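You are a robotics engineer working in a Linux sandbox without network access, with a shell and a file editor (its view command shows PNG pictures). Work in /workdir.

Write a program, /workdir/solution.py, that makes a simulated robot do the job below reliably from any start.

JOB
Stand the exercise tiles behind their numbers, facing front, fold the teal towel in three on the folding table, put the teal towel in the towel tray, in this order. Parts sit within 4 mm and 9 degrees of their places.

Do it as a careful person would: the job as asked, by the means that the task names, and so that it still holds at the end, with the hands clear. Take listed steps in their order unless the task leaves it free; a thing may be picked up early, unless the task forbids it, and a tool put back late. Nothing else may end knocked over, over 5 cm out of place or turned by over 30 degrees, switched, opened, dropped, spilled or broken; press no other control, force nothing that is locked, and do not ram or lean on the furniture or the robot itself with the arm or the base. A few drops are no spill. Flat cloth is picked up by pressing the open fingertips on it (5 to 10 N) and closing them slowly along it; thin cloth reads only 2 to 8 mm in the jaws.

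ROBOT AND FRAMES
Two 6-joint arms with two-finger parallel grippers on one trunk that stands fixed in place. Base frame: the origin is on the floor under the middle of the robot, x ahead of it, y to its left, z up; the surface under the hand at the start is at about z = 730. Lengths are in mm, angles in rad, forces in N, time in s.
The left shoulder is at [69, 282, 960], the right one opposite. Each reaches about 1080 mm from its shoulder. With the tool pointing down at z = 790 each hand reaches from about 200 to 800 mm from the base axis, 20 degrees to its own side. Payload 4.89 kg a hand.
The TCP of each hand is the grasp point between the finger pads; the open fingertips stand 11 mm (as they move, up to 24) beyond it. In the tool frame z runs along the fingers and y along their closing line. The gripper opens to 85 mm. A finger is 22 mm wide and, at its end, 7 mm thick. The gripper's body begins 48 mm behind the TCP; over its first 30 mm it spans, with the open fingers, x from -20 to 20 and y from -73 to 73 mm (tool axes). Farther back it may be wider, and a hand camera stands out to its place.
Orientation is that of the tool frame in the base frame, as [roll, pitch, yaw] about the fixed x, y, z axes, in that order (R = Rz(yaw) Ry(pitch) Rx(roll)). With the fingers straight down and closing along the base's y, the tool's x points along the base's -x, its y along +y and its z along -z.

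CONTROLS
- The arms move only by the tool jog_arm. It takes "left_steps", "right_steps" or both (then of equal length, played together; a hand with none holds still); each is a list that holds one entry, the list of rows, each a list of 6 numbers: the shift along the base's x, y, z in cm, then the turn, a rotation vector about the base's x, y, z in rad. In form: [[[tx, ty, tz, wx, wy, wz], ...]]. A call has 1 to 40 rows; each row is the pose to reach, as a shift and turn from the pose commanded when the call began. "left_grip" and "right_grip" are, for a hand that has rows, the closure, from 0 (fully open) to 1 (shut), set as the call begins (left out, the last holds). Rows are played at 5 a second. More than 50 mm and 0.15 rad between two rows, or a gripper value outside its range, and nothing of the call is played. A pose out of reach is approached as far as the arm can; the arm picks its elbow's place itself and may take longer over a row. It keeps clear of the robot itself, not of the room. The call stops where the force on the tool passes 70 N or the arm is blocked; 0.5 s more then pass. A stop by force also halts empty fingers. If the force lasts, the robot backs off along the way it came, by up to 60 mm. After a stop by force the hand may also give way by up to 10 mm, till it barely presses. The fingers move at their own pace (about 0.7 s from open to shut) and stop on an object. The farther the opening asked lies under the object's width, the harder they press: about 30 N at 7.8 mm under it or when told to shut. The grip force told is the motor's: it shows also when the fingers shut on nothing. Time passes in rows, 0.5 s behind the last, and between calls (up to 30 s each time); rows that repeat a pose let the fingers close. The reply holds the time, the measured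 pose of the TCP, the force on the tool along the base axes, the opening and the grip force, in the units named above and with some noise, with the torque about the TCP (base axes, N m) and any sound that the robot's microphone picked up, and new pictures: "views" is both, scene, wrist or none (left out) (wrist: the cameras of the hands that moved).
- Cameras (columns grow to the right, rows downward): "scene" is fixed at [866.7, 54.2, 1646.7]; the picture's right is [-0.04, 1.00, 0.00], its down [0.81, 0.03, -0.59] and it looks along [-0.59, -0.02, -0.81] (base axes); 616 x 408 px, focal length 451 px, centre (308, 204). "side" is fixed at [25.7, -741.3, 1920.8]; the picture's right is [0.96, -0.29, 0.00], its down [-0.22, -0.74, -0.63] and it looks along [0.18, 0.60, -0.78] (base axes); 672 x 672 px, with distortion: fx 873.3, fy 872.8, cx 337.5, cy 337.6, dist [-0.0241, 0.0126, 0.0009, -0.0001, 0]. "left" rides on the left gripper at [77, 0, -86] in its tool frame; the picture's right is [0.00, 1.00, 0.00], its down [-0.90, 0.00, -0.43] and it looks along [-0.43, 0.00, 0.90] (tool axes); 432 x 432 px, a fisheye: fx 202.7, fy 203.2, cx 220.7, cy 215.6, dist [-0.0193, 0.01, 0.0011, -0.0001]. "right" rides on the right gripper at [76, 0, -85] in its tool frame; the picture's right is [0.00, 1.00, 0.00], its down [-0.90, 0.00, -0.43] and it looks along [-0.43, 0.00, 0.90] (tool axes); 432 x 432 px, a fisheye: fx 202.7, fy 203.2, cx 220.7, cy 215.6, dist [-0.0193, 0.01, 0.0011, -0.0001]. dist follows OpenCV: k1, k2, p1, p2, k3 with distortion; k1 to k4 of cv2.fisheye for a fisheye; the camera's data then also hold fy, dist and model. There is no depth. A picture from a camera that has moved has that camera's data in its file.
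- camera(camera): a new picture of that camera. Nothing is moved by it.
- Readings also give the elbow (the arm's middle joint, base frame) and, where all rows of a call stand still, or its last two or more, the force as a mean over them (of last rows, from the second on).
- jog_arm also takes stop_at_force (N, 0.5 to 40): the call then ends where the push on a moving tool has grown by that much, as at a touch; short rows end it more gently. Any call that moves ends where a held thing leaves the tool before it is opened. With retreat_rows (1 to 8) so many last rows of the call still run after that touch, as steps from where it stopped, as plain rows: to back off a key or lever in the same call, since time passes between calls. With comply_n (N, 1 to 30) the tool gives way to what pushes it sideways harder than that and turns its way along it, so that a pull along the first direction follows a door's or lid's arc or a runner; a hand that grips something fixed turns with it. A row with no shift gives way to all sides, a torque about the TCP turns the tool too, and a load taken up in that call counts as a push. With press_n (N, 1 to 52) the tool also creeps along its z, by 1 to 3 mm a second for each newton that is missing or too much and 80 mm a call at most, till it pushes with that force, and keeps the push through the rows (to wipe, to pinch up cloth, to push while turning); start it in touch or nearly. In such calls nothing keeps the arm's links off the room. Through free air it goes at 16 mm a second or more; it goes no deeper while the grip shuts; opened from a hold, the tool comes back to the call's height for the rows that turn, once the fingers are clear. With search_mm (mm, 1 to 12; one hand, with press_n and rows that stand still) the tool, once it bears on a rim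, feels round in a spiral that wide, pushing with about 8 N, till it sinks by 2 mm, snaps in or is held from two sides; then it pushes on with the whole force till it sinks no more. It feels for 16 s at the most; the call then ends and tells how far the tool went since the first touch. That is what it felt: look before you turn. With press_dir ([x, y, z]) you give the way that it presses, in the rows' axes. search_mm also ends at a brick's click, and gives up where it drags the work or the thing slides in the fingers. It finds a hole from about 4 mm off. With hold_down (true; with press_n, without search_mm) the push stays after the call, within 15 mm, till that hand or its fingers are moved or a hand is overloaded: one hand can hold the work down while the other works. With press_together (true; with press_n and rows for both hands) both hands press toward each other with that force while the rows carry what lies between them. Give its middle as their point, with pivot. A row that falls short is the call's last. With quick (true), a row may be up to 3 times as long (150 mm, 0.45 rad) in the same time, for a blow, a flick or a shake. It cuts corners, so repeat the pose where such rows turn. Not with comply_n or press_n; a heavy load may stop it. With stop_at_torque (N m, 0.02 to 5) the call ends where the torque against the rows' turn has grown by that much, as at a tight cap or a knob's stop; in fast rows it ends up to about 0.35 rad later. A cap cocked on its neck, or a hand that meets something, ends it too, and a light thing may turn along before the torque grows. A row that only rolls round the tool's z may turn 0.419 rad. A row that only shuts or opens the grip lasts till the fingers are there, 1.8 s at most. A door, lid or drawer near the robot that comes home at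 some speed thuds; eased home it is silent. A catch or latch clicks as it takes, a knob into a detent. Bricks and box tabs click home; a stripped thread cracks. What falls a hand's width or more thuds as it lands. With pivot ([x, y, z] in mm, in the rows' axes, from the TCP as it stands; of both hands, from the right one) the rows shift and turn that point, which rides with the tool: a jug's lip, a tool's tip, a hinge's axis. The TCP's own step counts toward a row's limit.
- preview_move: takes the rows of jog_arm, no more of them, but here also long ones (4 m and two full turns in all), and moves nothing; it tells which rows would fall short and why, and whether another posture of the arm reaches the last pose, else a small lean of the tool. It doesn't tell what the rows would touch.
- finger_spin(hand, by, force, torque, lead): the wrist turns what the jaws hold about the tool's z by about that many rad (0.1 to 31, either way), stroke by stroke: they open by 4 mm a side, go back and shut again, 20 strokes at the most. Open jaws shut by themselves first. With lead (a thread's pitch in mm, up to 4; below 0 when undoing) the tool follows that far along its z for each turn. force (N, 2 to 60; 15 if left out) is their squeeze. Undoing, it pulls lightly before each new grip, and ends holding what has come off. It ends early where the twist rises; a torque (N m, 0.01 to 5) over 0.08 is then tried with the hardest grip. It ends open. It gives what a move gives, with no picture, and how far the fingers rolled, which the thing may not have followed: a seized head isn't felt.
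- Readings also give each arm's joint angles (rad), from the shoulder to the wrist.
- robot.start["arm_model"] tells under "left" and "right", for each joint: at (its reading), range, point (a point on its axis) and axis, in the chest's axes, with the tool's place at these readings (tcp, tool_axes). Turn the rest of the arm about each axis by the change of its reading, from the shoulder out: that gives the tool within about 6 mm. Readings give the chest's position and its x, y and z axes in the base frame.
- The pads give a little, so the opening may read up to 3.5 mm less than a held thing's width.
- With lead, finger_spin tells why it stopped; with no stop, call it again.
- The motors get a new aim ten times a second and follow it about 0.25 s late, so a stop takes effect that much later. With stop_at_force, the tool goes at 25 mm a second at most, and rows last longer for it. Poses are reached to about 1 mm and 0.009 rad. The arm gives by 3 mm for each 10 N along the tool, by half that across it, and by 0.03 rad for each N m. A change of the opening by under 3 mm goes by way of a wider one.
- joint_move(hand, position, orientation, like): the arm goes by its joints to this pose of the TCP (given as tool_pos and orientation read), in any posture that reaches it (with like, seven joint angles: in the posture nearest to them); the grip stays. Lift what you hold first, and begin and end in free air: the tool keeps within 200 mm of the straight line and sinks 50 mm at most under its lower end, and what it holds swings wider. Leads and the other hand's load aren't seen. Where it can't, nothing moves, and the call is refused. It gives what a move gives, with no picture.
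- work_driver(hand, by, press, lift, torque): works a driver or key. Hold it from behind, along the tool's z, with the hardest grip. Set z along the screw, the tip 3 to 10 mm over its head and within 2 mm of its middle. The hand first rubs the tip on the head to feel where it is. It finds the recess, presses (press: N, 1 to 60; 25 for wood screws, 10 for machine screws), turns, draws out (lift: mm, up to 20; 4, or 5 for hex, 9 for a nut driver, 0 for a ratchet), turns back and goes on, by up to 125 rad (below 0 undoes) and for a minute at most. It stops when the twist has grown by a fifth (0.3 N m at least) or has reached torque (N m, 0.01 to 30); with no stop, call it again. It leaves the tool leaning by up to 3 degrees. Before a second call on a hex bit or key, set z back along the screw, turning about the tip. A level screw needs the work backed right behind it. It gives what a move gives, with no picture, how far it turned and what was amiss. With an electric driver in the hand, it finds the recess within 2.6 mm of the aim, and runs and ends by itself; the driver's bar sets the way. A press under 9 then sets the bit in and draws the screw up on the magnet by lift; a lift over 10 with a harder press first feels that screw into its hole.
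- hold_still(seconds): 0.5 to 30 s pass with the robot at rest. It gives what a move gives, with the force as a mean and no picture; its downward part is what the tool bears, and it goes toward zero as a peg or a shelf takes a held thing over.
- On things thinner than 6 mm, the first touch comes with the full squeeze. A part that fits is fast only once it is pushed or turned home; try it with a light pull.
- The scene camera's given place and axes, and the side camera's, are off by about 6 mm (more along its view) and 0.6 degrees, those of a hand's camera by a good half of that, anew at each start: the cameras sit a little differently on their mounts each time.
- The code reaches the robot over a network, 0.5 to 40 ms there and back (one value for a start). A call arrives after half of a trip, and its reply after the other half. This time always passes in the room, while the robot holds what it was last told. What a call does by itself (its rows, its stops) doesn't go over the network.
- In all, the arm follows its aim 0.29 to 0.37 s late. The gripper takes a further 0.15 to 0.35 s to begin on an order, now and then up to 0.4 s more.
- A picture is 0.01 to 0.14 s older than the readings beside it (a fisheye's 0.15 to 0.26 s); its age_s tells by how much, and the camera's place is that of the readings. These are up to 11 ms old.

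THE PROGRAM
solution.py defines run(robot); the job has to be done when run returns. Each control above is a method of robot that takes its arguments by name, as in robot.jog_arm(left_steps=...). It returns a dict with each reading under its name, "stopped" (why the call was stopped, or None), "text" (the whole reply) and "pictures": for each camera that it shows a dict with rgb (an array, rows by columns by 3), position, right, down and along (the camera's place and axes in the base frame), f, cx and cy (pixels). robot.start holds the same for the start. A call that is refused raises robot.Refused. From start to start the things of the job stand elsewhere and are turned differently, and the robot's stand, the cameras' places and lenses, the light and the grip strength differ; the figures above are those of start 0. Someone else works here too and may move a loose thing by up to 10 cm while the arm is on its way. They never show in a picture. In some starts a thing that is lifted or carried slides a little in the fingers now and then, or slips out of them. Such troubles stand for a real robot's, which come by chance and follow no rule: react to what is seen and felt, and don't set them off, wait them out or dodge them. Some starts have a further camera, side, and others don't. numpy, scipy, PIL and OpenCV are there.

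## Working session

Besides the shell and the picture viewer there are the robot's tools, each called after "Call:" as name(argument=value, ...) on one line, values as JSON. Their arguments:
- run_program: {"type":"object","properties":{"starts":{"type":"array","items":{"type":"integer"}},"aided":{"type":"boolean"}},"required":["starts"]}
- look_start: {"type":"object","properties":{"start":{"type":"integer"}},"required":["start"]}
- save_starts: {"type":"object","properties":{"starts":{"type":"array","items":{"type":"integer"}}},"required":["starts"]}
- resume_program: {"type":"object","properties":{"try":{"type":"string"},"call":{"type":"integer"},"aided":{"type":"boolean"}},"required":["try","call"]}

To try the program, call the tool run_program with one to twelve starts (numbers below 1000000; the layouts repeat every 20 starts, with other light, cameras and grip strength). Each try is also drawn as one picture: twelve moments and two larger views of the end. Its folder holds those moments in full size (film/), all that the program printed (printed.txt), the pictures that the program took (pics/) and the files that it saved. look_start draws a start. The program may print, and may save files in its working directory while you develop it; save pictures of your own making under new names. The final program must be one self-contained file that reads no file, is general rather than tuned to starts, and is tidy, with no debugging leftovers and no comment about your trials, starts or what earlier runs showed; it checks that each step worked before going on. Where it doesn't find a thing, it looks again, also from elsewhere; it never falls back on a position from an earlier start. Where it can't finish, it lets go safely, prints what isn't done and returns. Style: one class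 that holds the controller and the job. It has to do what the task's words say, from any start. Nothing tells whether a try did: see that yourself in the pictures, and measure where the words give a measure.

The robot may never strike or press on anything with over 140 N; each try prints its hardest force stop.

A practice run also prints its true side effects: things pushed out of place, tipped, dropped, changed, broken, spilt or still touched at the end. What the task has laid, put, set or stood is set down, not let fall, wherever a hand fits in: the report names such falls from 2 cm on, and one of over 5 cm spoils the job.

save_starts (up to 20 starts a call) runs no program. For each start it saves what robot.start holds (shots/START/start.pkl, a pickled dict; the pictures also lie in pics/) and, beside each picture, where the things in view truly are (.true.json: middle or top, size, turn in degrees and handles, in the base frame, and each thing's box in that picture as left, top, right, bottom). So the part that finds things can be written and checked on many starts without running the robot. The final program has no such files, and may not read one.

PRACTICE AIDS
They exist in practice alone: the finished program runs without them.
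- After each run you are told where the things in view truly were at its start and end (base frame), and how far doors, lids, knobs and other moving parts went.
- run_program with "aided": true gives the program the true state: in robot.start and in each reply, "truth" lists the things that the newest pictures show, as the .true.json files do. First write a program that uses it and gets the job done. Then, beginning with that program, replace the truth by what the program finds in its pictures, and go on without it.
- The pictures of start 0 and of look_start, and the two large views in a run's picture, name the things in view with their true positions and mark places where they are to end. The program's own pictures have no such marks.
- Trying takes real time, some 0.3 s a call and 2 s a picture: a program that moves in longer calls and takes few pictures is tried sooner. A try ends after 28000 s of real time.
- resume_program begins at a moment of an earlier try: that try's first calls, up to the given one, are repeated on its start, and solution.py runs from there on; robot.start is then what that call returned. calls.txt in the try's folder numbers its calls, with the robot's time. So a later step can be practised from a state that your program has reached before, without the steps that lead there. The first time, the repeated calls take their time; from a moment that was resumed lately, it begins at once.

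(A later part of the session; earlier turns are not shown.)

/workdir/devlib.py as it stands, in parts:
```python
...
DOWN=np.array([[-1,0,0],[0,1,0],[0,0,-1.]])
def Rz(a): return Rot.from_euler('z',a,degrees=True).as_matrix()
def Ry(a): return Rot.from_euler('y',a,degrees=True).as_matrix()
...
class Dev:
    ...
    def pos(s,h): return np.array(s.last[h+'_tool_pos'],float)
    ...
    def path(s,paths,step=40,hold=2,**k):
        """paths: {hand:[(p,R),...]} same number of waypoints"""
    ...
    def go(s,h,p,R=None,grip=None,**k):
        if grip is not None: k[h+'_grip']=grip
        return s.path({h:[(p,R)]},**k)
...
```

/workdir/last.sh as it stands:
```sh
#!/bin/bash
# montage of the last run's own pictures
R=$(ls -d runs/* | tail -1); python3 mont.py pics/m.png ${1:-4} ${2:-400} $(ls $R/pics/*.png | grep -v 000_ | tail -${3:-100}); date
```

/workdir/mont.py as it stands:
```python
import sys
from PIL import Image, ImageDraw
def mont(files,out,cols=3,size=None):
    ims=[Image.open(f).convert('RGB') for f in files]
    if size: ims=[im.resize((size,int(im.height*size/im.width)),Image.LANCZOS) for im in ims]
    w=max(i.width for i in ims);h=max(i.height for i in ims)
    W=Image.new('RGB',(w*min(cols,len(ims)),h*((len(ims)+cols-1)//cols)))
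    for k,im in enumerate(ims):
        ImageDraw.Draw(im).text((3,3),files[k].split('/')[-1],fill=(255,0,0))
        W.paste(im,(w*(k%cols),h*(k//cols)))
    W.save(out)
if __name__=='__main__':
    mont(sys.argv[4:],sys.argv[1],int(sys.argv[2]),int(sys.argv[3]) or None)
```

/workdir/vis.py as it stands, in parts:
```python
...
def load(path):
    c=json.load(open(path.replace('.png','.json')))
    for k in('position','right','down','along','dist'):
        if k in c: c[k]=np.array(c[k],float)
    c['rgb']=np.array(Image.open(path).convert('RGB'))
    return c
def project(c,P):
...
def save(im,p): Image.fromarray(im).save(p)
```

Call:
run_program(starts=[0])

```text
start 0: the program ran to its end; ended at 6 s after 8 calls; force stops 0; side effects: none; picture: runs/007_start0/film.png
truly, at the start (base frame, mm): exercise stand middle [517.0, 91.0, 743.0], turned -92.0 degrees; exercise tile middle [605.0, 93.0, 777.0], turned -92.0 degrees; exercise tile middle [601.0, -13.0, 777.0], turned -92.0 degrees; exercise tile middle [612.0, 305.0, 777.0], turned -92.0 degrees; exercise tile middle [603.0, 40.0, 777.0], turned -92.0 degrees; exercise tile middle [610.0, 252.0, 777.0], turned -92.0 degrees; exercise tile middle [607.0, 146.0, 777.0], turned -92.0 degrees; exercise tile middle [609.0, 199.0, 777.0], turned -92.0 degrees; teal towel middle [351.0, -201.0, 750.0], its own corners [[349.0, -227.0, 733.0], [418.0, -303.0, 737.0], [436.0, -81.0, 743.0], [172.0, -141.0, 733.0]], 33% lying open; folding table top [585.0, -345.0, 730.0], turned -90.0 degrees; towel tray top [345.0, 175.0, 735.0], turned -90.0 degrees; thumb nut middle [637.0, 455.0, 737.0], turned -90.0 degrees; press cap middle [688.0, 455.0, 738.0], turned -90.0 degrees; thumb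 nut middle [583.0, 455.0, 737.0], turned -90.0 degrees; press cap middle [736.0, 455.0, 738.0], turned -90.0 degrees; tile holder middle [603.0, 146.0, 743.0], turned -92.0 degrees
truly, at the end (base frame, mm): exercise stand middle [517.0, 91.0, 743.0], turned -92.0 degrees; exercise tile middle [605.0, 93.0, 777.0], turned -92.0 degrees; exercise tile middle [601.0, -13.0, 777.0], turned -92.0 degrees; exercise tile middle [612.0, 305.0, 777.0], turned -92.0 degrees; exercise tile middle [603.0, 40.0, 777.0], turned -92.0 degrees; exercise tile middle [610.0, 252.0, 777.0], turned -92.0 degrees; exercise tile middle [607.0, 146.0, 777.0], turned -92.0 degrees; exercise tile middle [609.0, 199.0, 777.0], turned -92.0 degrees; teal towel middle [351.0, -201.0, 750.0], its own corners [[349.0, -227.0, 733.0], [418.0, -303.0, 737.0], [436.0, -81.0, 743.0], [172.0, -141.0, 733.0]], 33% lying open; folding table top [585.0, -345.0, 730.0], turned -90.0 degrees; towel tray top [345.0, 175.0, 735.0], turned -90.0 degrees; towel tray middle [345.0, 175.0, 745.0], turned -90.0 degrees; tile holder middle [603.0, 146.0, 743.0], turned -92.0 degrees; thumb nut middle [475.0, 455.0, 737.0], turned -90.0 degrees; thumb nut middle [529.0, 455.0, 737.0], turned -90.0 degrees; thumb nut middle [583.0, 455.0, 737.0], turned -90.0 degrees
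; short by 124.0 mm and 0.0 rad; no clear posture reaches the last pose from here)', 'left hand would fall short': 'row 1 (row 1: joint 3 at its end (1 is at the shoulder); short by 124.0 mm and 0.0 rad; no clear posture reaches the last pose from here)', 'pictures': {}}
[288, -392, 755] {'stopped': None, 'text': 'every row is in reach', 'every row is in reach': '', 'pictures': {}}
[320, -392, 755] {'stopped': None, 'text': "right hand would fall short: row 1 (row 1: the arm would meet the robot's body; short by 20.0 mm and 0.0 rad; no clear posture reaches the last pose from here; it does with the tool turned by [0.0, -0.262, 0.0] rad about the base axes)", 'right hand would fall short': "row 1 (row 1: the arm would meet the robot's body; short by 20.0 mm and 0.0 rad; no clear posture reaches the last pose from here; it does with the tool turned by [0.0, -0.262, 0.0] rad about the base axes)", 'pictures': {}}
[340, -392, 755] {'stopped': None, 'text': 'every row is in reach', 'every row is in reach': '', 'pictures': {}}
2 t 5.7 | r [319.2, -383.7, 806.9] F[-0.2, -0.5, -0.2] w85.2 g0.1  
time: 5.7
left_tool_pos: [451.2, 200.4, 1000.5]
left_orientation: [-3.138, -0.004, -1.571]
left_force: [0.1, -0.7, -0.1]
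left_ft_torque: [-0.01, -0.03, 0.01]
left_grip_width: 85.1
left_grasp_force: 0.1
left_joint angles: [0.208, -0.093, 0.0, 2.03, 1.943, 1.567, 1.778]
left_elbow: [22.7, 422.4, 1384.6]
right_tool_pos: [319.2, -383.7, 806.9]
right_orientation: [3.142, 0.004, -1.576]
right_force: [-0.2, -0.5, -0.2]
right_ft_torque: [-0.02, -0.01, -0.03]
right_grip_width: 85.2
right_grasp_force: 0.1
right_joint angles: [-0.4, -0.222, 0.0, 2.772, 2.55, 1.569, -1.965]
right_elbow: [-22.2, -378.5, 1374.4]
right hand out of reach, approached as far as the arm can: row 6 (row 6: the arm would meet the robot's body; short by 39.0 mm and 0.0 rad)
right joints allow a turn about the tool's z of: [4.887, -1.047]
chest position: [0.0, -0.0, 959.9]
chest axes: [[1.0, -0.0001, 0.0], [0.0001, 1.0, 0.0], [0.0, 0.0, 1.0]] ['stopped', 'text', 'time', 'left_tool_pos', 'left_orientation', 'left_force', 'left_ft_torque', 'left_grip_width', 'left_grasp_force', 'left_joint angles', 'left_elbow', 'right_tool_pos', 'right_orientation', 'right_force', 'right_ft_torque', 'right_grip_width', 'right_grasp_force', 'right_joint angles', 'right_elbow', 'right hand out of reach, approached as far as the arm can', "right joints allow a turn about the tool's z of", 'chest position', 'chest axes', 'pictures']
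```

```bash
cd /workdir; cat $(ls -d runs/* | tail -1)/printed.txt | head -14
```

```text
1 t 3.7 | l [451.1, 200.4, 1000.5] F[0.09, 0.12, 0.0] w85.1 g0.0 | r [480.9, -350.9, 901.5] F[0.34, -0.04, -0.14] w85.2 g0.0  
[288, -392, 755] {'stopped': None, 'text': "right hand would fall short: row 1 (row 1: the arm would meet the robot's body; short by 52.0 mm and 0.0 rad; another posture of the arm reaches the last pose)", 'right hand would fall short': "row 1 (row 1: the arm would meet the robot's body; short by 52.0 mm and 0.0 rad; another posture of the arm reaches the last pose)", 'pictures': {}}
[400, -392, 755] {'stopped': None, 'text': 'every row is in reach', 'every row is in reach': '', 'pictures': {}}
[700, -392, 755] {'stopped': None, 'text': 'left hand would fall short: row 1 (row 1: joint 3 at its end (1 is at the shoulder); short by 124.0 mm and 0.0 rad; no clear posture reaches the last pose from here)', 'left hand would fall short': 'row 1 (row 1: joint 3 at its end (1 is at the shoulder); short by 124.0 mm and 0.0 rad; no clear posture reaches the last pose from here)', 'pictures': {}}
[288, -392, 755] {'stopped': None, 'text': 'every row is in reach', 'every row is in reach': '', 'pictures': {}}
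[320, -392, 755] {'stopped': None, 'text': "right hand would fall short: row 1 (row 1: the arm would meet the robot's body; short by 20.0 mm and 0.0 rad; no clear posture reaches the last pose from here; it does with the tool turned by [0.0, -0.262, 0.0] rad about the base axes)", 'right hand would fall short': "row 1 (row 1: the arm would meet the robot's body; short by 20.0 mm and 0.0 rad; no clear posture reaches the last pose from here; it does with the tool turned by [0.0, -0.262, 0.0] rad about the base axes)", 'pictures': {}}
[340, -392, 755] {'stopped': None, 'text': 'every row is in reach', 'every row is in reach': '', 'pictures': {}}
2 t 5.7 | r [319.2, -383.7, 806.9] F[-0.2, -0.5, -0.2] w85.2 g0.1  
time: 5.7
left_tool_pos: [451.2, 200.4, 1000.5]
left_orientation: [-3.138, -0.004, -1.571]
left_force: [0.1, -0.7, -0.1]
left_ft_torque: [-0.01, -0.03, 0.01]
left_grip_width: 85.1
```

```bash
cd /workdir; cat > e6.py <<'E'
def run(robot):
    d=Dev(robot)
    d.path({'left':[([580,170,1060],DOWN)],'right':[([480,-330,1060],DOWN)]},hold=4,views='wrist')
    th={t['name']:t for t in d.last['truth']+robot.start['truth']}
    s=np.array(th['exercise stand']['centre'])
    def view(cam,R):
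        d.go('left',np.array(cam)-R@np.array([77,0,-86.]),R,hold=4,views='wrist')
    view([s[0]-15,s[1],950],DOWN)
    view([s[0]-15,s[1]+60,950],Rz(-90)@DOWN)
    view([s[0]-60,s[1],1000],Ry(-15)@DOWN)
    view([s[0]-15,s[1]-60,950],Rz(90)@DOWN)
    T=sorted({tuple(t['centre']) for t in d.last['truth']+robot.start['truth'] if t['name']=='exercise tile'},key=lambda c:c[1])
    view([T[1][0],T[1][1],950],Rz(90)@DOWN)
    view([T[4][0],T[4][1],950],Rz(90)@DOWN)
    view([T[4][0]+70,T[4][1],980],Rz(90)@DOWN)
    p=d.pos('left')+[0,0,-10]
    for k in range(4): d.go('left',p,hold=2)
E
cat devlib.py e6.py > solution.py
```

```text
(no output)
```

Call:
run_program(starts=[1,4,7,10,13,16], aided=true)

```text
start 1: the program ran to its end; ended at 29 s after 12 calls; force stops 0; side effects: none; picture: runs/008_start1/film.png
truly, at the start (base frame, mm): exercise stand middle [521.0, 149.0, 743.0], turned -94.0 degrees; exercise tile middle [617.0, 86.0, 777.0], turned -89.0 degrees; exercise tile middle [620.0, -20.0, 777.0], turned -89.0 degrees; exercise tile middle [612.0, 298.0, 777.0], turned -89.0 degrees; exercise tile middle [618.0, 33.0, 777.0], turned -89.0 degrees; exercise tile middle [613.0, 245.0, 777.0], turned -89.0 degrees; exercise tile middle [616.0, 139.0, 777.0], turned -89.0 degrees; exercise tile middle [614.0, 192.0, 777.0], turned -89.0 degrees; teal towel middle [351.0, -201.0, 750.0], its own corners [[349.0, -227.0, 733.0], [418.0, -303.0, 737.0], [436.0, -81.0, 743.0], [172.0, -141.0, 733.0]], 33% lying open; folding table top [585.0, -345.0, 730.0], turned -90.0 degrees; towel tray top [345.0, 175.0, 735.0], turned -90.0 degrees; tile holder middle [612.0, 139.0, 743.0], turned -89.0 degrees; thumb nut middle [637.0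, 455.0, 737.0], turned -90.0 degrees; thumb nut middle [583.0, 455.0, 737.0], turned -90.0 degrees; press cap middle [688.0, 455.0, 738.0], turned -90.0 degrees; thumb nut middle [529.0, 455.0, 737.0], turned -90.0 degrees
truly, at the end (base frame, mm): exercise stand middle [521.0, 149.0, 743.0], turned -94.0 degrees; exercise tile middle [617.0, 86.0, 777.0], turned -89.0 degrees; exercise tile middle [620.0, -20.0, 777.0], turned -89.0 degrees; exercise tile middle [612.0, 298.0, 777.0], turned -89.0 degrees; exercise tile middle [618.0, 33.0, 777.0], turned -89.0 degrees; exercise tile middle [613.0, 245.0, 777.0], turned -89.0 degrees; exercise tile middle [616.0, 139.0, 777.0], turned -89.0 degrees; exercise tile middle [614.0, 192.0, 777.0], turned -89.0 degrees; teal towel middle [351.0, -201.0, 750.0], its own corners [[349.0, -227.0, 733.0], [418.0, -303.0, 737.0], [436.0, -81.0, 743.0], [172.0, -141.0, 733.0]], 33% lying open; folding table top [585.0, -345.0, 730.0], turned -90.0 degrees; towel tray top [345.0, 175.0, 735.0], turned -90.0 degrees; tile holder middle [612.0, 139.0, 743.0], turned -89.0 degrees; press cap middle [688.0, 455.0, 738.0], turned -90.0 degrees; thumb nut middle [637.0, 455.0, 737.0], turned -90.0 degrees; press cap middle [736.0, 455.0, 738.0], turned -90.0 degrees; thumb nut middle [583.0, 455.0, 737.0], turned -90.0 degrees
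1 t 2.6 | l [580.5, 170.1, 1060.5] F[-0.12, -0.47, -0.17] w85.0 g0.1 | r [480.7, -329.9, 1060.3] F[-0.16, -0.68, -0.37] w85.2 g0.1  
2 t 5.1 | l [582.7, 148.0, 863.2] F[0.31, 0.07, -0.48] w85.0 g0.0  
3 t 9.2 | l [506.1, 132.7, 864.3] F[-0.22, -0.02, -0.24] w85.0 g0.0  
4 t 13.3 | l [557.7, 148.6, 936.9] F[0.11, 0.07, 0.0] w85.0 g0.0  
5 t 17.4 | l [505.3, 166.4, 864.4] F[-0.16, -0.22, 0.28] w85.0 g0.1  
6 t 19.7 | l [617.7, 110.7, 863.7] F[0.61, 0.01, 0.11] w85.0 g0.0  
7 t 22.0 | l [616.9, 267.8, 864.1] F[-0.03, 0.41, -0.05] w85.0 g0.1  
8 t 23.9 | l [682.2, 268.9, 893.5] F[0.47, -0.04, 0.34] w85.0 g0.0  
9 t 25.2 | l [681.2, 269.2, 884.4] F[0.1, 0.1, -0.02] w85.0 g0.1  
10 t 26.5 | l [682.2, 268.6, 883.4] F[0.11, 0.28, -0.03] w85.0 g0.1  
11 t 27.8 | l [682.2, 268.7, 883.5] F[-0.13, -0.14, -0.14] w85.0 g0.1  
12 t 29.1 | l [682.4, 269.6, 883.5] F[-0.19, 0.03, 0.19] w85.0 g0.2

start 4: the program ran to its end; ended at 29 s after 12 calls; force stops 0; side effects: none; picture: runs/008_start4/film.png
truly, at the start (base frame, mm): exercise stand middle [510.0, 55.0, 743.0], turned -88.0 degrees; exercise tile middle [613.0, 21.0, 777.0], turned -91.0 degrees; exercise tile middle [611.0, -85.0, 777.0], turned -91.0 degrees; exercise tile middle [619.0, 233.0, 777.0], turned -91.0 degrees; exercise tile middle [612.0, -32.0, 777.0], turned -91.0 degrees; exercise tile middle [617.0, 180.0, 777.0], turned -91.0 degrees; exercise tile middle [615.0, 74.0, 777.0], turned -91.0 degrees; exercise tile middle [616.0, 127.0, 777.0], turned -91.0 degrees; teal towel middle [351.0, -301.0, 750.0], its own corners [[349.0, -327.0, 733.0], [418.0, -403.0, 737.0], [436.0, -181.0, 743.0], [172.0, -241.0, 733.0]], 33% lying open; folding table top [585.0, -445.0, 730.0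], turned -90.0 degrees; towel tray top [345.0, 75.0, 735.0], turned -90.0 degrees; tile holder middle [611.0, 74.0, 743.0], turned -91.0 degrees; thumb nut middle [529.0, 355.0, 737.0], turned -90.0 degrees; towel tray middle [345.0, 75.0, 745.0], turned -90.0 degrees; thumb nut middle [583.0, 355.0, 737.0], turned -90.0 degrees; purple shorts middle [790.0, -457.0, 768.0], its own corners (two of the hem, then the upper outer ends) [[745.0, -444.0, 736.0], [747.0, -575.0, 736.0], [851.0, -579.0, 741.0], [885.0, -433.0, 737.0]], the middle of its top edge [806.0, -534.0, 736.0], 18% lying open
truly, at the end (base frame, mm): exercise stand middle [510.0, 55.0, 743.0], turned -88.0 degrees; exercise tile middle [613.0, 21.0, 777.0], turned -91.0 degrees; exercise tile middle [611.0, -85.0, 777.0], turned -91.0 degrees; exercise tile middle [619.0, 233.0, 777.0], turned -91.0 degrees; exercise tile middle [612.0, -32.0, 777.0], turned -91.0 degrees; exercise tile middle [617.0, 180.0, 777.0], turned -91.0 degrees; exercise tile middle [615.0, 74.0, 777.0], turned -91.0 degrees; exercise tile middle [616.0, 127.0, 777.0], turned -91.0 degrees; teal towel middle [351.0, -301.0, 750.0], its own corners [[349.0, -327.0, 733.0], [418.0, -403.0, 737.0], [436.0, -181.0, 743.0], [172.0, -241.0, 733.0]], 33% lying open; folding table top [585.0, -445.0, 730.0], turned -90.0 degrees; towel tray top [345.0, 75.0, 735.0], turned -90.0 degrees; tile holder middle [611.0, 74.0, 743.0], turned -91.0 degrees; press cap middle [688.0, 355.0, 738.0], turned -90.0 degrees; press cap middle [736.0, 355.0, 738.0], turned -90.0 degrees; thumb nut middle [637.0, 355.0, 737.0], turned -90.0 degrees; thumb nut middle [583.0, 355.0, 737.0], turned -90.0 degrees
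1 t 2.1 | l [579.8, 170.3, 1061.1] F[-0.03, 0.09, 0.09] w85.4 g0.0 | r [479.0, -329.5, 1057.7] F[0.03, 0.26, -0.13] w85.4 g0.0  
2 t 4.8 | l [571.6, 54.4, 862.9] F[0.37, -0.32, -0.47] w85.4 g0.0  
3 t 8.9 | l [494.9, 37.9, 863.8] F[-0.27, -0.13, 0.0] w85.4 g0.0  
4 t 13.0 | l [547.0, 55.6, 937.2] F[-0.19, 0.24, 0.07] w85.4 g0.1  
5 t 17.1 | l [494.7, 71.7, 864.8] F[-0.12, -0.31, -0.03] w85.4 g0.1  
6 t 19.4 | l [613.1, 44.2, 861.8] F[0.35, -0.14, -0.17] w85.4 g0.1  
7 t 21.7 | l [613.5, 205.4, 865.5] F[-0.08, 0.42, 0.09] w85.4 g0.1  
8 t 23.6 | l [687.1, 204.1, 890.2] F[0.3, 0.1, 0.18] w85.4 g0.0  
9 t 24.9 | l [687.1, 204.1, 882.0] F[0.23, -0.25, 0.0] w85.4 g0.0  
10 t 26.1 | l [687.4, 203.1, 881.2] F[-0.01, 0.19, -0.07] w85.4 g0.0  
11 t 27.4 | l [686.9, 204.1, 880.1] F[0.11, -0.14, -0.16] w85.4 g0.1  
12 t 28.7 | l [686.9, 204.1, 880.1] F[-0.21, -0.01, -0.23] w85.4 g0.1

start 7: the program ran to its end; ended at 28 s after 12 calls; force stops 0; side effects: none; picture: runs/008_start7/film.png
truly, at the start (base frame, mm): exercise stand middle [625.0, 194.0, 743.0], turned -88.0 degrees; exercise tile middle [716.0, 154.0, 777.0], turned -90.0 degrees; exercise tile middle [715.0, 48.0, 777.0], turned -90.0 degrees; exercise tile middle [717.0, 366.0, 777.0], turned -90.0 degrees; exercise tile middle [715.0, 101.0, 777.0], turned -90.0 degrees; exercise tile middle [717.0, 313.0, 777.0], turned -90.0 degrees; exercise tile middle [716.0, 207.0, 777.0], turned -90.0 degrees; exercise tile middle [716.0, 260.0, 777.0], turned -90.0 degrees; teal towel middle [451.0, -151.0, 750.0], its own corners [[449.0, -177.0, 733.0], [518.0, -253.0, 737.0], [536.0, -31.0, 743.0], [272.0, -91.0, 733.0]], 33% lying open; folding table top [685.0, -295.0, 730.0],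 turned -90.0 degrees; towel tray top [445.0, 225.0, 735.0], turned -90.0 degrees; thumb nut middle [629.0, 505.0, 737.0], turned -90.0 degrees; thumb nut middle [683.0, 505.0, 737.0], turned -90.0 degrees; thumb nut middle [575.0, 505.0, 737.0], turned -90.0 degrees; thumb nut middle [737.0, 505.0, 737.0], turned -90.0 degrees; keeper strip middle [700.0, 564.0, 746.0], turned -90.0 degrees
truly, at the end (base frame, mm): exercise stand middle [625.0, 194.0, 743.0], turned -88.0 degrees; exercise tile middle [716.0, 154.0, 777.0], turned -90.0 degrees; exercise tile middle [715.0, 48.0, 777.0], turned -90.0 degrees; exercise tile middle [717.0, 366.0, 777.0], turned -90.0 degrees; exercise tile middle [715.0, 101.0, 777.0], turned -90.0 degrees; exercise tile middle [717.0, 313.0, 777.0], turned -90.0 degrees; exercise tile middle [716.0, 207.0, 777.0], turned -90.0 degrees; exercise tile middle [716.0, 260.0, 777.0], turned -90.0 degrees; teal towel middle [451.0, -151.0, 750.0], its own corners [[449.0, -177.0, 733.0], [518.0, -253.0, 737.0], [536.0, -31.0, 743.0], [272.0, -91.0, 733.0]], 33% lying open; folding table top [685.0, -295.0, 730.0], turned -90.0 degrees; towel tray top [445.0, 225.0, 735.0], turned -90.0 degrees; tile holder middle [712.0, 207.0, 743.0], turned -90.0 degrees; press cap middle [788.0, 505.0, 738.0], turned -90.0 degrees; thumb nut middle [737.0, 505.0, 737.0], turned -90.0 degrees; press cap middle [836.0, 505.0, 738.0], turned -90.0 degrees; thumb nut middle [683.0, 505.0, 737.0], turned -90.0 degrees
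1 t 2.7 | l [578.9, 168.9, 1063.7] F[-0.14, -0.33, 0.01] w85.5 g0.1 | r [479.1, -329.7, 1059.9] F[-0.18, -0.44, 0.18] w85.4 g0.0  
2 t 5.3 | l [687.3, 194.7, 861.9] F[0.5, -0.03, -0.13] w85.5 g0.1  
3 t 9.3 | l [611.1, 176.7, 863.3] F[-0.21, 0.02, 0.02] w85.5 g0.0  
4 t 13.3 | l [661.0, 195.0, 936.5] F[-0.02, 0.09, 0.0] w85.5 g0.0  
5 t 17.4 | l [610.0, 210.0, 863.4] F[0.22, -0.01, 0.1] w85.5 g0.0  
6 t 19.4 | l [715.1, 180.7, 863.4] F[0.43, 0.05, 0.08] w85.5 g0.0  
7 t 21.6 | l [716.9, 334.6, 866.1] F[-0.07, 0.49, -0.03] w85.5 g0.0  
8 t 23.4 | l [786.9, 336.5, 893.5] F[0.11, -0.1, 0.32] w85.5 g0.1  
9 t 24.6 | l [785.1, 336.3, 884.1] F[0.07, -0.06, -0.12] w85.5 g0.0  
10 t 25.8 | l [787.5, 337.4, 883.2] F[0.16, 0.04, -0.06] w85.5 g0.0  
11 t 27.0 | l [786.8, 336.6, 883.1] F[0.12, -0.03, -0.32] w85.5 g0.0  
12 t 28.2 | l [786.4, 335.8, 884.1] F[0.12, -0.03, -0.04] w85.5 g0.0

start 10: the program ran to its end; ended at 29 s after 12 calls; force stops 0; side effects: none; picture: runs/008_start10/film.png
truly, at the start (base frame, mm): exercise stand middle [528.0, -19.0, 743.0], turned -87.0 degrees; exercise tile middle [644.0, 59.0, 777.0], turned -93.0 degrees; exercise tile middle [639.0, -47.0, 777.0], turned -93.0 degrees; exercise tile middle [654.0, 271.0, 777.0], turned -93.0 degrees; exercise tile middle [641.0, 6.0, 777.0], turned -93.0 degrees; exercise tile middle [651.0, 218.0, 777.0], turned -93.0 degrees; exercise tile middle [646.0, 112.0, 777.0], turned -93.0 degrees; exercise tile middle [649.0, 165.0, 777.0], turned -93.0 degrees; teal towel middle [351.0, -251.0, 750.0], its own corners [[349.0, -277.0, 733.0], [418.0, -352.0, 737.0], [436.0, -131.0, 743.0], [172.0, -191.0, 733.0]], 33% lying open; folding table top [585.0, -395.0, 730.0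], turned -90.0 degrees; towel tray top [345.0, 125.0, 735.0], turned -90.0 degrees; tile holder middle [642.0, 112.0, 743.0], turned -93.0 degrees; towel tray middle [345.0, 125.0, 745.0], turned -90.0 degrees; thumb nut middle [529.0, 405.0, 737.0], turned -90.0 degrees; thumb nut middle [583.0, 405.0, 737.0], turned -90.0 degrees; thumb nut middle [475.0, 405.0, 737.0], turned -90.0 degrees
truly, at the end (base frame, mm): exercise stand middle [528.0, -19.0, 743.0], turned -87.0 degrees; exercise tile middle [644.0, 59.0, 777.0], turned -93.0 degrees; exercise tile middle [639.0, -47.0, 777.0], turned -93.0 degrees; exercise tile middle [654.0, 271.0, 777.0], turned -93.0 degrees; exercise tile middle [641.0, 6.0, 777.0], turned -93.0 degrees; exercise tile middle [651.0, 218.0, 777.0], turned -93.0 degrees; exercise tile middle [646.0, 112.0, 777.0], turned -93.0 degrees; exercise tile middle [649.0, 165.0, 777.0], turned -93.0 degrees; teal towel middle [351.0, -251.0, 750.0], its own corners [[349.0, -277.0, 733.0], [418.0, -352.0, 737.0], [436.0, -131.0, 743.0], [172.0, -191.0, 733.0]], 33% lying open; folding table top [585.0, -395.0, 730.0], turned -90.0 degrees; towel tray top [345.0, 125.0, 735.0], turned -90.0 degrees; tile holder middle [642.0, 112.0, 743.0], turned -93.0 degrees; press cap middle [736.0, 405.0, 738.0], turned -90.0 degrees; press cap middle [688.0, 405.0, 738.0], turned -90.0 degrees; thumb nut middle [637.0, 405.0, 737.0], turned -90.0 degrees; thumb nut middle [583.0, 405.0, 737.0], turned -90.0 degrees
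1 t 2.1 | l [581.2, 168.5, 1058.9] F[0.03, -0.08, 0.27] w85.2 g0.1 | r [480.8, -330.7, 1060.3] F[-0.61, -0.07, 0.08] w85.4 g0.1  
2 t 5.1 | l [587.5, -18.7, 865.4] F[0.26, -0.5, -0.26] w85.2 g0.1  
3 t 9.2 | l [514.3, -35.3, 862.5] F[-0.3, 0.18, 0.24] w85.2 g0.1  
4 t 13.3 | l [565.2, -19.0, 938.3] F[-0.1, 0.11, 0.09] w85.2 g0.1  
5 t 17.4 | l [512.6, -1.9, 864.2] F[-0.25, -0.16, 0.22] w85.2 g0.0  
6 t 19.7 | l [642.1, 83.6, 863.8] F[0.51, 0.37, -0.04] w85.2 g0.1  
7 t 22.0 | l [648.9, 240.0, 863.3] F[-0.04, 0.61, 0.14] w85.2 g0.0  
8 t 23.9 | l [716.9, 242.9, 893.6] F[0.46, -0.01, 0.18] w85.2 g0.0  
9 t 25.2 | l [717.0, 242.8, 883.5] F[0.19, -0.01, -0.13] w85.2 g0.1  
10 t 26.5 | l [717.0, 242.7, 883.6] F[-0.09, 0.28, -0.02] w85.2 g0.1  
11 t 27.8 | l [717.3, 243.6, 884.5] F[-0.01, -0.08, 0.06] w85.2 g0.1  
12 t 29.1 | l [717.2, 243.7, 883.6] F[0.0, -0.31, 0.07] w85.2 g0.0

start 13: the program ran to its end; ended at 30 s after 12 calls; force stops 0; side effects: none; picture: runs/008_start13/film.png
truly, at the start (base frame, mm): exercise stand middle [516.0, 255.0, 743.0], turned -90.0 degrees; exercise tile middle [594.0, 175.0, 777.0], turned -91.0 degrees; exercise tile middle [592.0, 69.0, 777.0], turned -91.0 degrees; exercise tile middle [598.0, 387.0, 777.0], turned -91.0 degrees; exercise tile middle [593.0, 122.0, 777.0], turned -91.0 degrees; exercise tile middle [597.0, 334.0, 777.0], turned -91.0 degrees; exercise tile middle [595.0, 228.0, 777.0], turned -91.0 degrees; exercise tile middle [596.0, 281.0, 777.0], turned -91.0 degrees; teal towel middle [351.0, -101.0, 750.0], its own corners [[349.0, -127.0, 733.0], [418.0, -203.0, 737.0], [436.0, 19.0, 743.0], [172.0, -41.0, 733.0]], 33% lying open; folding table top [585.0, -245.0, 730.0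], turned -90.0 degrees; towel tray top [345.0, 275.0, 735.0], turned -90.0 degrees; thumb nut middle [475.0, 555.0, 737.0], turned -90.0 degrees; thumb nut middle [529.0, 555.0, 737.0], turned -90.0 degrees; tile holder middle [591.0, 228.0, 743.0], turned -91.0 degrees; towel tray middle [345.0, 275.0, 745.0], turned -90.0 degrees; thumb nut middle [583.0, 555.0, 737.0], turned -90.0 degrees
truly, at the end (base frame, mm): exercise stand middle [516.0, 255.0, 743.0], turned -90.0 degrees; exercise tile middle [594.0, 175.0, 777.0], turned -91.0 degrees; exercise tile middle [592.0, 69.0, 777.0], turned -91.0 degrees; exercise tile middle [598.0, 387.0, 777.0], turned -91.0 degrees; exercise tile middle [593.0, 122.0, 777.0], turned -91.0 degrees; exercise tile middle [597.0, 334.0, 777.0], turned -91.0 degrees; exercise tile middle [595.0, 228.0, 777.0], turned -91.0 degrees; exercise tile middle [596.0, 281.0, 777.0], turned -91.0 degrees; teal towel middle [351.0, -101.0, 750.0], its own corners [[349.0, -127.0, 733.0], [418.0, -203.0, 737.0], [436.0, 19.0, 743.0], [172.0, -41.0, 733.0]], 33% lying open; folding table top [585.0, -245.0, 730.0], turned -90.0 degrees; towel tray top [345.0, 275.0, 735.0], turned -90.0 degrees; tile holder middle [591.0, 228.0, 743.0], turned -91.0 degrees; press cap middle [688.0, 555.0, 738.0], turned -90.0 degrees; thumb nut middle [637.0, 555.0, 737.0], turned -90.0 degrees; press cap middle [736.0, 555.0, 738.0], turned -90.0 degrees; thumb nut middle [583.0, 555.0, 737.0], turned -90.0 degrees
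1 t 2.8 | l [578.6, 167.0, 1056.1] F[0.14, -0.73, 0.02] w84.9 g0.0 | r [478.7, -328.9, 1060.4] F[-0.11, -0.36, 0.16] w85.2 g0.0  
2 t 5.5 | l [578.7, 259.2, 865.9] F[0.23, 0.49, -0.34] w84.9 g0.0  
3 t 9.6 | l [503.2, 236.4, 866.2] F[-0.17, -0.02, -0.01] w84.9 g0.1  
4 t 13.8 | l [551.6, 255.2, 936.3] F[0.0, 0.08, 0.3] w84.9 g0.1  
5 t 17.9 | l [499.8, 273.1, 863.7] F[0.09, -0.03, -0.28] w84.9 g0.0  
6 t 20.0 | l [592.3, 199.7, 865.3] F[0.36, -0.4, -0.05] w84.9 g0.1  
7 t 22.3 | l [595.4, 355.5, 861.3] F[0.4, 0.6, -0.01] w84.9 g0.1  
8 t 24.2 | l [666.7, 357.9, 895.4] F[0.24, -0.23, 0.2] w84.9 g0.1  
9 t 25.6 | l [667.8, 357.6, 886.0] F[0.11, 0.18, -0.04] w84.9 g0.0  
10 t 26.9 | l [667.8, 358.8, 885.9] F[0.08, -0.01, -0.04] w84.9 g0.0  
11 t 28.2 | l [666.5, 357.7, 884.8] F[-0.06, -0.18, 0.23] w84.9 g0.1  
12 t 29.5 | l [666.7, 358.8, 884.9] F[-0.15, -0.59, -0.38] w84.9 g0.1

start 16: the program ran to its end; ended at 28 s after 12 calls; force stops 0; side effects: none; picture: runs/008_start16/film.png
truly, at the start (base frame, mm): exercise stand middle [628.0, 86.0, 743.0], turned -85.0 degrees; exercise tile middle [723.0, 84.0, 777.0], turned -91.0 degrees; exercise tile middle [721.0, -22.0, 777.0], turned -91.0 degrees; exercise tile middle [727.0, 296.0, 777.0], turned -91.0 degrees; exercise tile middle [722.0, 31.0, 777.0], turned -91.0 degrees; exercise tile middle [726.0, 243.0, 777.0], turned -91.0 degrees; exercise tile middle [724.0, 137.0, 777.0], turned -91.0 degrees; exercise tile middle [725.0, 190.0, 777.0], turned -91.0 degrees; teal towel middle [451.0, -201.0, 750.0], its own corners [[449.0, -227.0, 733.0], [518.0, -303.0, 737.0], [536.0, -81.0, 743.0], [272.0, -141.0, 733.0]], 33% lying open; folding table top [685.0, -345.0, 730.0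], turned -90.0 degrees; towel tray top [445.0, 175.0, 735.0], turned -90.0 degrees; thumb nut middle [629.0, 455.0, 737.0], turned -90.0 degrees; thumb nut middle [575.0, 455.0, 737.0], turned -90.0 degrees; thumb nut middle [683.0, 455.0, 737.0], turned -90.0 degrees; tile holder middle [720.0, 138.0, 743.0], turned -91.0 degrees; thumb nut middle [737.0, 455.0, 737.0], turned -90.0 degrees
truly, at the end (base frame, mm): exercise stand middle [628.0, 86.0, 743.0], turned -85.0 degrees; exercise tile middle [723.0, 84.0, 777.0], turned -91.0 degrees; exercise tile middle [721.0, -22.0, 777.0], turned -91.0 degrees; exercise tile middle [727.0, 296.0, 777.0], turned -91.0 degrees; exercise tile middle [722.0, 31.0, 777.0], turned -91.0 degrees; exercise tile middle [726.0, 243.0, 777.0], turned -91.0 degrees; exercise tile middle [724.0, 137.0, 777.0], turned -91.0 degrees; exercise tile middle [725.0, 190.0, 777.0], turned -91.0 degrees; teal towel middle [451.0, -201.0, 750.0], its own corners [[449.0, -227.0, 733.0], [518.0, -303.0, 737.0], [536.0, -81.0, 743.0], [272.0, -141.0, 733.0]], 33% lying open; folding table top [685.0, -345.0, 730.0], turned -90.0 degrees; towel tray top [445.0, 175.0, 735.0], turned -90.0 degrees; tile holder middle [720.0, 138.0, 743.0], turned -91.0 degrees; press cap middle [788.0, 455.0, 738.0], turned -90.0 degrees; press cap middle [836.0, 455.0, 738.0], turned -90.0 degrees; thumb nut middle [737.0, 455.0, 737.0], turned -90.0 degrees; thumb nut middle [683.0, 455.0, 737.0], turned -90.0 degrees
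1 t 2.3 | l [579.1, 171.3, 1061.9] F[-0.11, -0.48, 0.03] w85.1 g0.1 | r [479.4, -330.0, 1060.0] F[-0.29, -0.26, 0.09] w85.1 g0.0  
2 t 5.1 | l [689.3, 86.0, 862.0] F[0.52, -0.47, 0.15] w85.1 g0.0  
3 t 9.2 | l [613.7, 67.5, 865.2] F[-0.19, -0.1, 0.18] w85.1 g0.1  
4 t 13.2 | l [665.1, 87.2, 934.9] F[-0.13, 0.21, 0.06] w85.1 g0.1  
5 t 17.3 | l [612.9, 102.4, 863.6] F[0.11, 0.05, 0.19] w85.1 g0.1  
6 t 19.3 | l [722.3, 108.1, 864.8] F[0.53, -0.13, -0.03] w85.1 g0.1  
7 t 21.6 | l [724.1, 265.7, 862.4] F[0.17, 0.71, -0.09] w85.1 g0.1  
8 t 23.4 | l [794.7, 269.4, 892.3] F[0.49, -0.16, 0.16] w85.1 g0.0  
9 t 24.7 | l [795.8, 269.5, 882.2] F[-0.42, 0.26, 0.23] w85.1 g0.1  
10 t 25.9 | l [794.6, 268.5, 883.5] F[0.0, -0.2, 0.09] w85.1 g0.0  
11 t 27.1 | l [794.8, 269.4, 882.4] F[-0.01, -0.09, -0.05] w85.1 g0.0  
12 t 28.4 | l [794.8, 269.5, 883.6] F[0.04, 0.19, 0.03] w85.1 g0.0
```

```bash
cd /workdir; ./last.sh 3 560; ls runs; ls -la --time-style=full-iso runs/*/printed.txt | tail -6
```

```text
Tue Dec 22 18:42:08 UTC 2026
002_start0
003_start0
004_start0
005_start0
006_start0
007_start0
008_start1
008_start10
008_start13
008_start16
008_start4
008_start7
-rw-r--r-- 1 agent agent   894 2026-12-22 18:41:57.451689891 +0000 runs/008_start1/printed.txt
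-rw-r--r-- 1 agent agent   889 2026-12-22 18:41:54.219635447 +0000 runs/008_start10/printed.txt
-rw-r--r-- 1 agent agent   891 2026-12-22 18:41:58.763635243 +0000 runs/008_start13/printed.txt
-rw-r--r-- 1 agent agent   887 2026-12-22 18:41:58.423635258 +0000 runs/008_start16/printed.txt
-rw-r--r-- 1 agent agent   888 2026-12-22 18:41:55.479635390 +0000 runs/008_start4/printed.txt
-rw-r--r-- 1 agent agent   891 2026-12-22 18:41:57.479635301 +0000 runs/008_start7/printed.txt
```

View /workdir/pics/m.png

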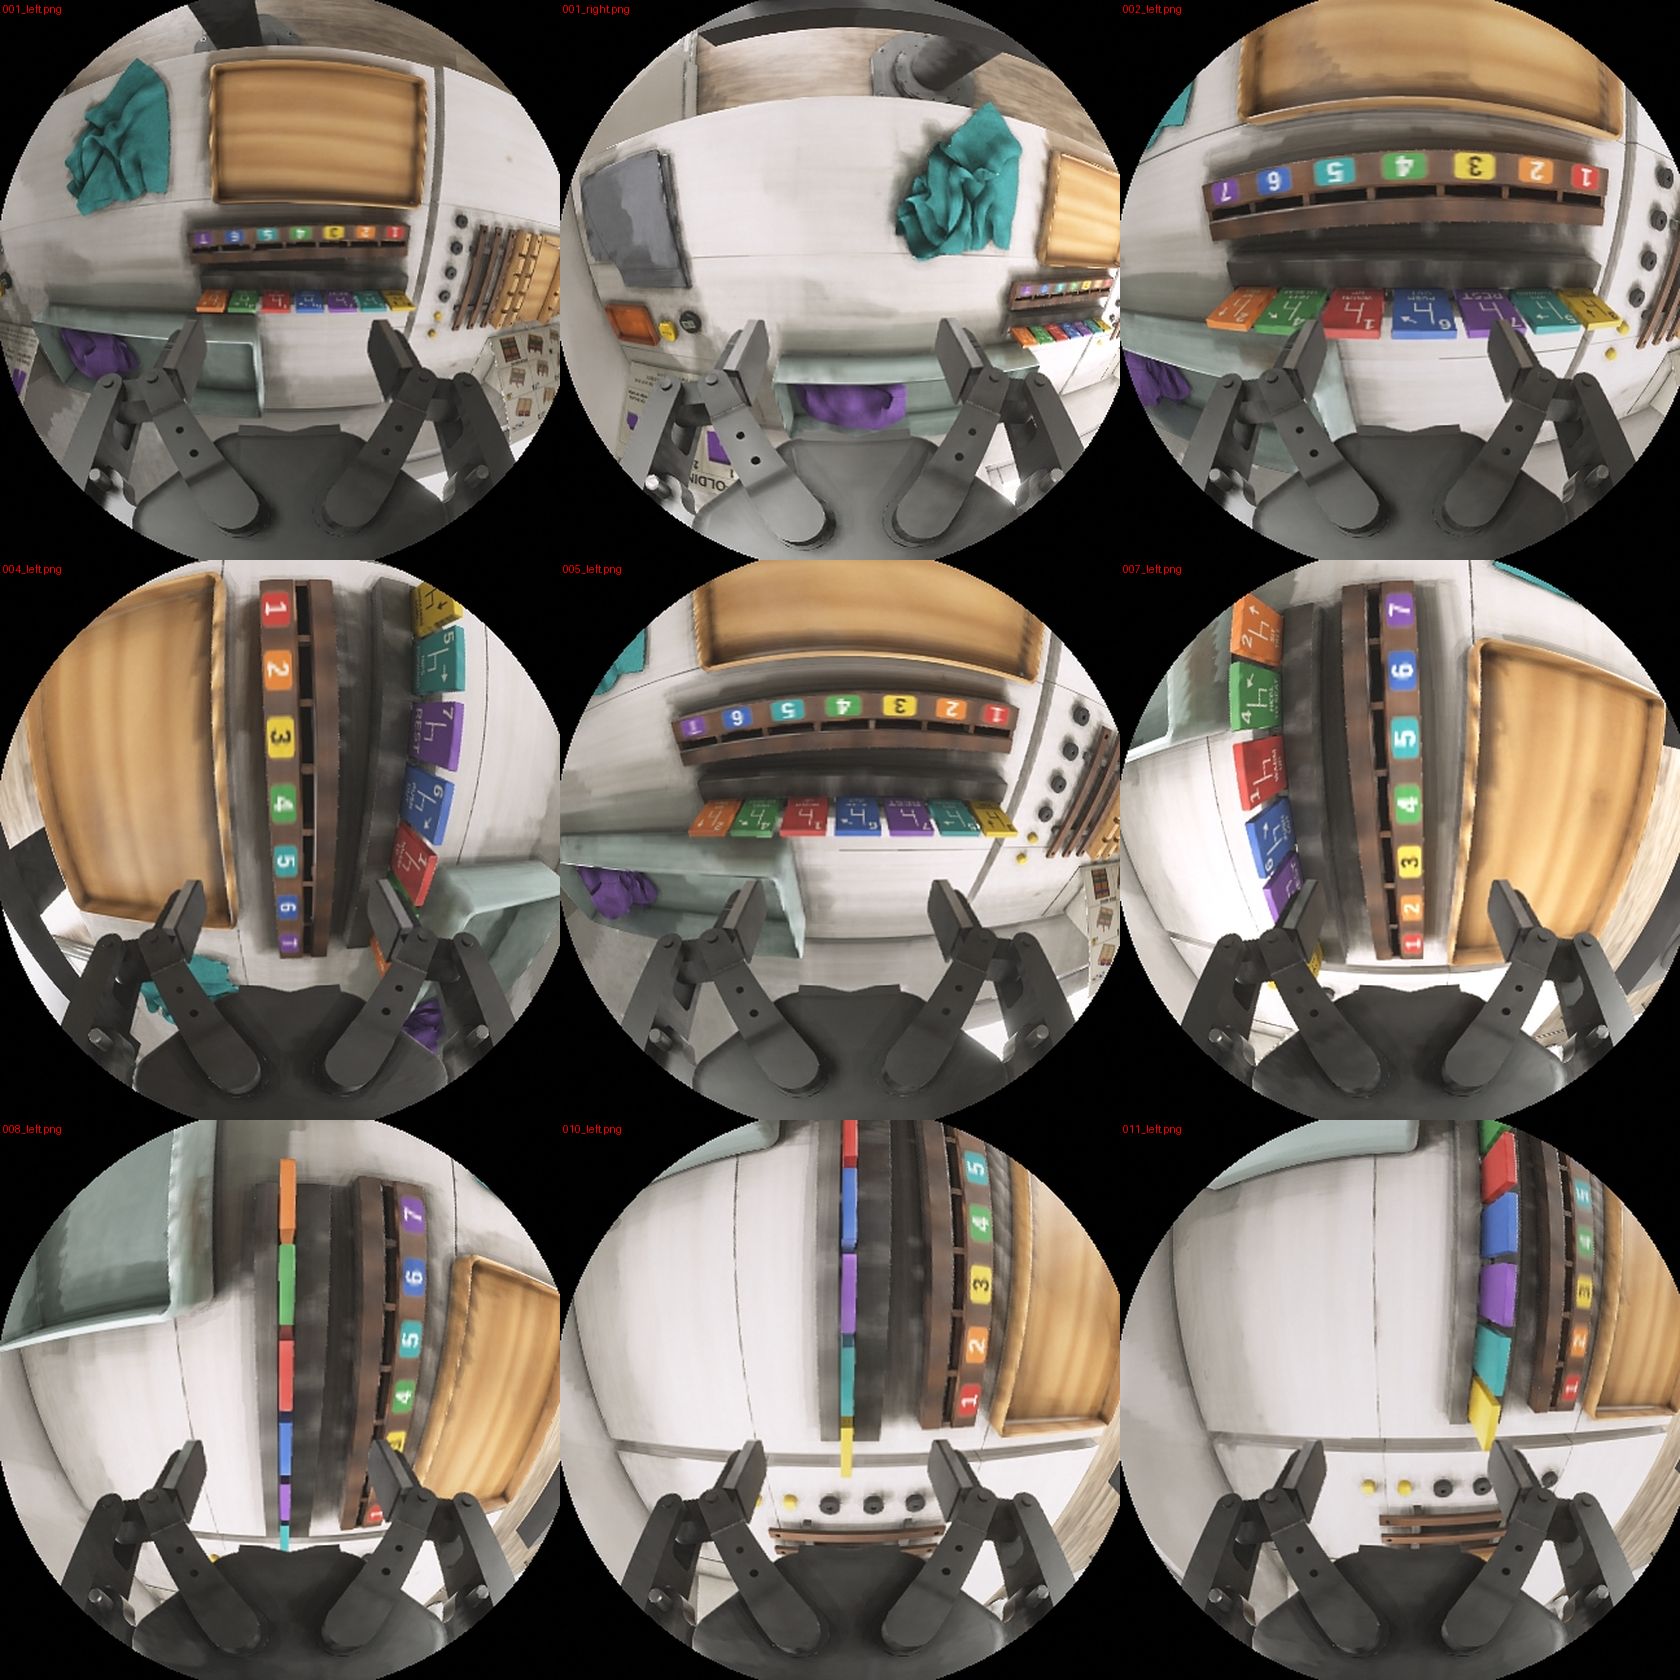

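```bash
cd /workdir; cat > t1.py <<'E'
from vis import *
import glob,colorsys
def balance(rgb):
    f=rgb.astype(np.float32); hi=f.max(-1); lo=f.min(-1)
    g=(hi>110)&(hi<250)&(hi-lo<.2*hi)
    m=np.median(f[g]/f[g].mean(-1,keepdims=True),0)
    return f/m,m
def things(d):
    out={}
    for f in glob.glob(d+'/pics/*.true.json'):
        for t in json.load(open(f))['things']: out.setdefault(t['name'],{})[tuple(t.get('centre',t.get('top')))]=t
    return out
if __name__=='__main__':
  rows=[]
  for s in range(20):
    th=things(f'shots/{s}'); st=list(th['exercise stand'].values())[0]
    for cam in('left','right'):
        c=load(f'shots/{s}/pics/000_{cam}.png'); f,m=balance(c['rgb'])
        hsv=cv2.cvtColor(np.clip(f/255,0,1).astype(np.float32),cv2.COLOR_RGB2HSV)
        a=np.radians(st['yaw']); u=np.array([np.cos(a),np.sin(a),0]); v=np.array([-u[1],u[0],0])
        o=np.array(st['centre'])+[0,0,13]
        r=[]
        for k in range(7):
            g=np.array([o+u*((k-3)*53+i)+v*(-15+j) for i in range(-14,15,2) for j in range(-10,11,2)])
            uv=np.clip(project(c,g).round().astype(int),0,431); px=hsv[uv[:,1],uv[:,0]]
            ch=px[:,1]*px[:,2]; p=px[ch>=np.percentile(ch,70)]
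            r.append((int((np.median((p[:,0]+20)%360)-20)),int(100*np.median(p[:,1])),int(100*np.median(p[:,2]))))
        if cam=='left': print(s,cam,m.round(2),r)
E
python3 t1.py; python3 -c "
from vis import *
c=load('runs/008_start7/pics/008_left.png'); a=cv2.resize(c['rgb'][20:200,180:360],None,fx=5,fy=5,interpolation=cv2.INTER_NEAREST)
c=load('runs/008_start13/pics/008_left.png'); b=cv2.resize(c['rgb'][20:200,180:360],None,fx=5,fy=5,interpolation=cv2.INTER_NEAREST)
save(np.hstack([a,b]),'pics/m.png')"
```

```text
0 left [1.   0.99 1.01] [(2, 62, 69), (27, 61, 80), (49, 63, 77), (122, 35, 53), (181, 41, 56), (221, 42, 62), (267, 37, 58)]
1 left [0.99 0.98 1.02] [(2, 59, 87), (27, 61, 96), (51, 62, 97), (124, 38, 68), (183, 48, 71), (221, 53, 78), (266, 44, 71)]
2 left [0.97 0.99 1.03] [(2, 58, 82), (28, 60, 92), (50, 62, 91), (121, 34, 63), (182, 42, 66), (220, 45, 73), (266, 38, 69)]
3 left [1.04 0.99 0.97] [(2, 62, 69), (26, 65, 77), (49, 66, 75), (121, 37, 49), (182, 48, 49), (221, 53, 54), (267, 46, 50)]
4 left [1.05 0.99 0.97] [(3, 58, 73), (25, 62, 83), (49, 64, 80), (122, 35, 57), (182, 44, 60), (221, 48, 71), (267, 43, 62)]
5 left [1.05 0.98 0.97] [(3, 60, 75), (27, 62, 83), (50, 64, 82), (120, 35, 59), (182, 44, 62), (222, 45, 70), (268, 43, 63)]
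6 left [1.06 0.98 0.96] [(3, 63, 76), (27, 64, 85), (50, 66, 84), (120, 38, 58), (181, 49, 60), (221, 53, 69), (269, 46, 60)]
7 left [1.03 1.   0.98] [(3, 62, 74), (28, 63, 82), (50, 63, 82), (119, 38, 57), (180, 44, 56), (220, 46, 62), (269, 44, 56)]
8 left [1.05 0.99 0.96] [(3, 58, 79), (27, 60, 89), (51, 62, 88), (121, 34, 66), (184, 46, 71), (221, 48, 76), (266, 43, 70)]
9 left [0.98 1.   1.02] [(2, 56, 84), (27, 55, 93), (50, 59, 90), (122, 31, 69), (183, 37, 68), (222, 38, 73), (268, 38, 72)]
10 left [1.04 1.   0.97] [(2, 61, 91), (30, 59, 94), (55, 62, 96), (122, 36, 68), (183, 48, 73), (222, 51, 81), (268, 44, 69)]
11 left [0.97 0.99 1.04] [(2, 62, 69), (27, 61, 75), (50, 63, 75), (122, 37, 52), (181, 44, 51), (220, 43, 62), (268, 41, 54)]
12 left [1.02 1.   0.98] [(3, 58, 79), (28, 56, 86), (51, 58, 85), (116, 33, 62), (180, 37, 62), (222, 37, 73), (271, 37, 62)]
13 left [1.04 1.   0.96] [(3, 61, 86), (28, 60, 93), (52, 59, 95), (122, 36, 68), (184, 45, 71), (221, 49, 81), (267, 43, 70)]
14 left [1.04 1.   0.96] [(3, 63, 69), (27, 66, 79), (50, 65, 79), (121, 37, 55), (182, 45, 55), (221, 49, 63), (268, 46, 57)]
15 left [1.05 1.   0.96] [(2, 63, 82), (26, 65, 91), (50, 64, 90), (123, 37, 63), (183, 48, 64), (221, 51, 71), (266, 43, 65)]
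16 left [1.03 0.98 0.99] [(3, 61, 80), (28, 61, 86), (50, 63, 87), (119, 37, 61), (181, 44, 62), (221, 41, 69), (271, 37, 64)]
17 left [1.05 0.99 0.96] [(2, 58, 75), (26, 61, 85), (49, 65, 80), (119, 35, 56), (181, 41, 56), (222, 43, 62), (269, 40, 52)]
18 left [1.04 0.99 0.96] [(3, 62, 71), (27, 63, 79), (51, 64, 79), (120, 37, 56), (182, 45, 60), (220, 49, 69), (268, 44, 58)]
19 left [1.01 1.   0.99] [(3, 60, 80), (28, 62, 86), (51, 63, 86), (121, 37, 62), (182, 46, 65), (220, 49, 74), (268, 43, 66)]
```

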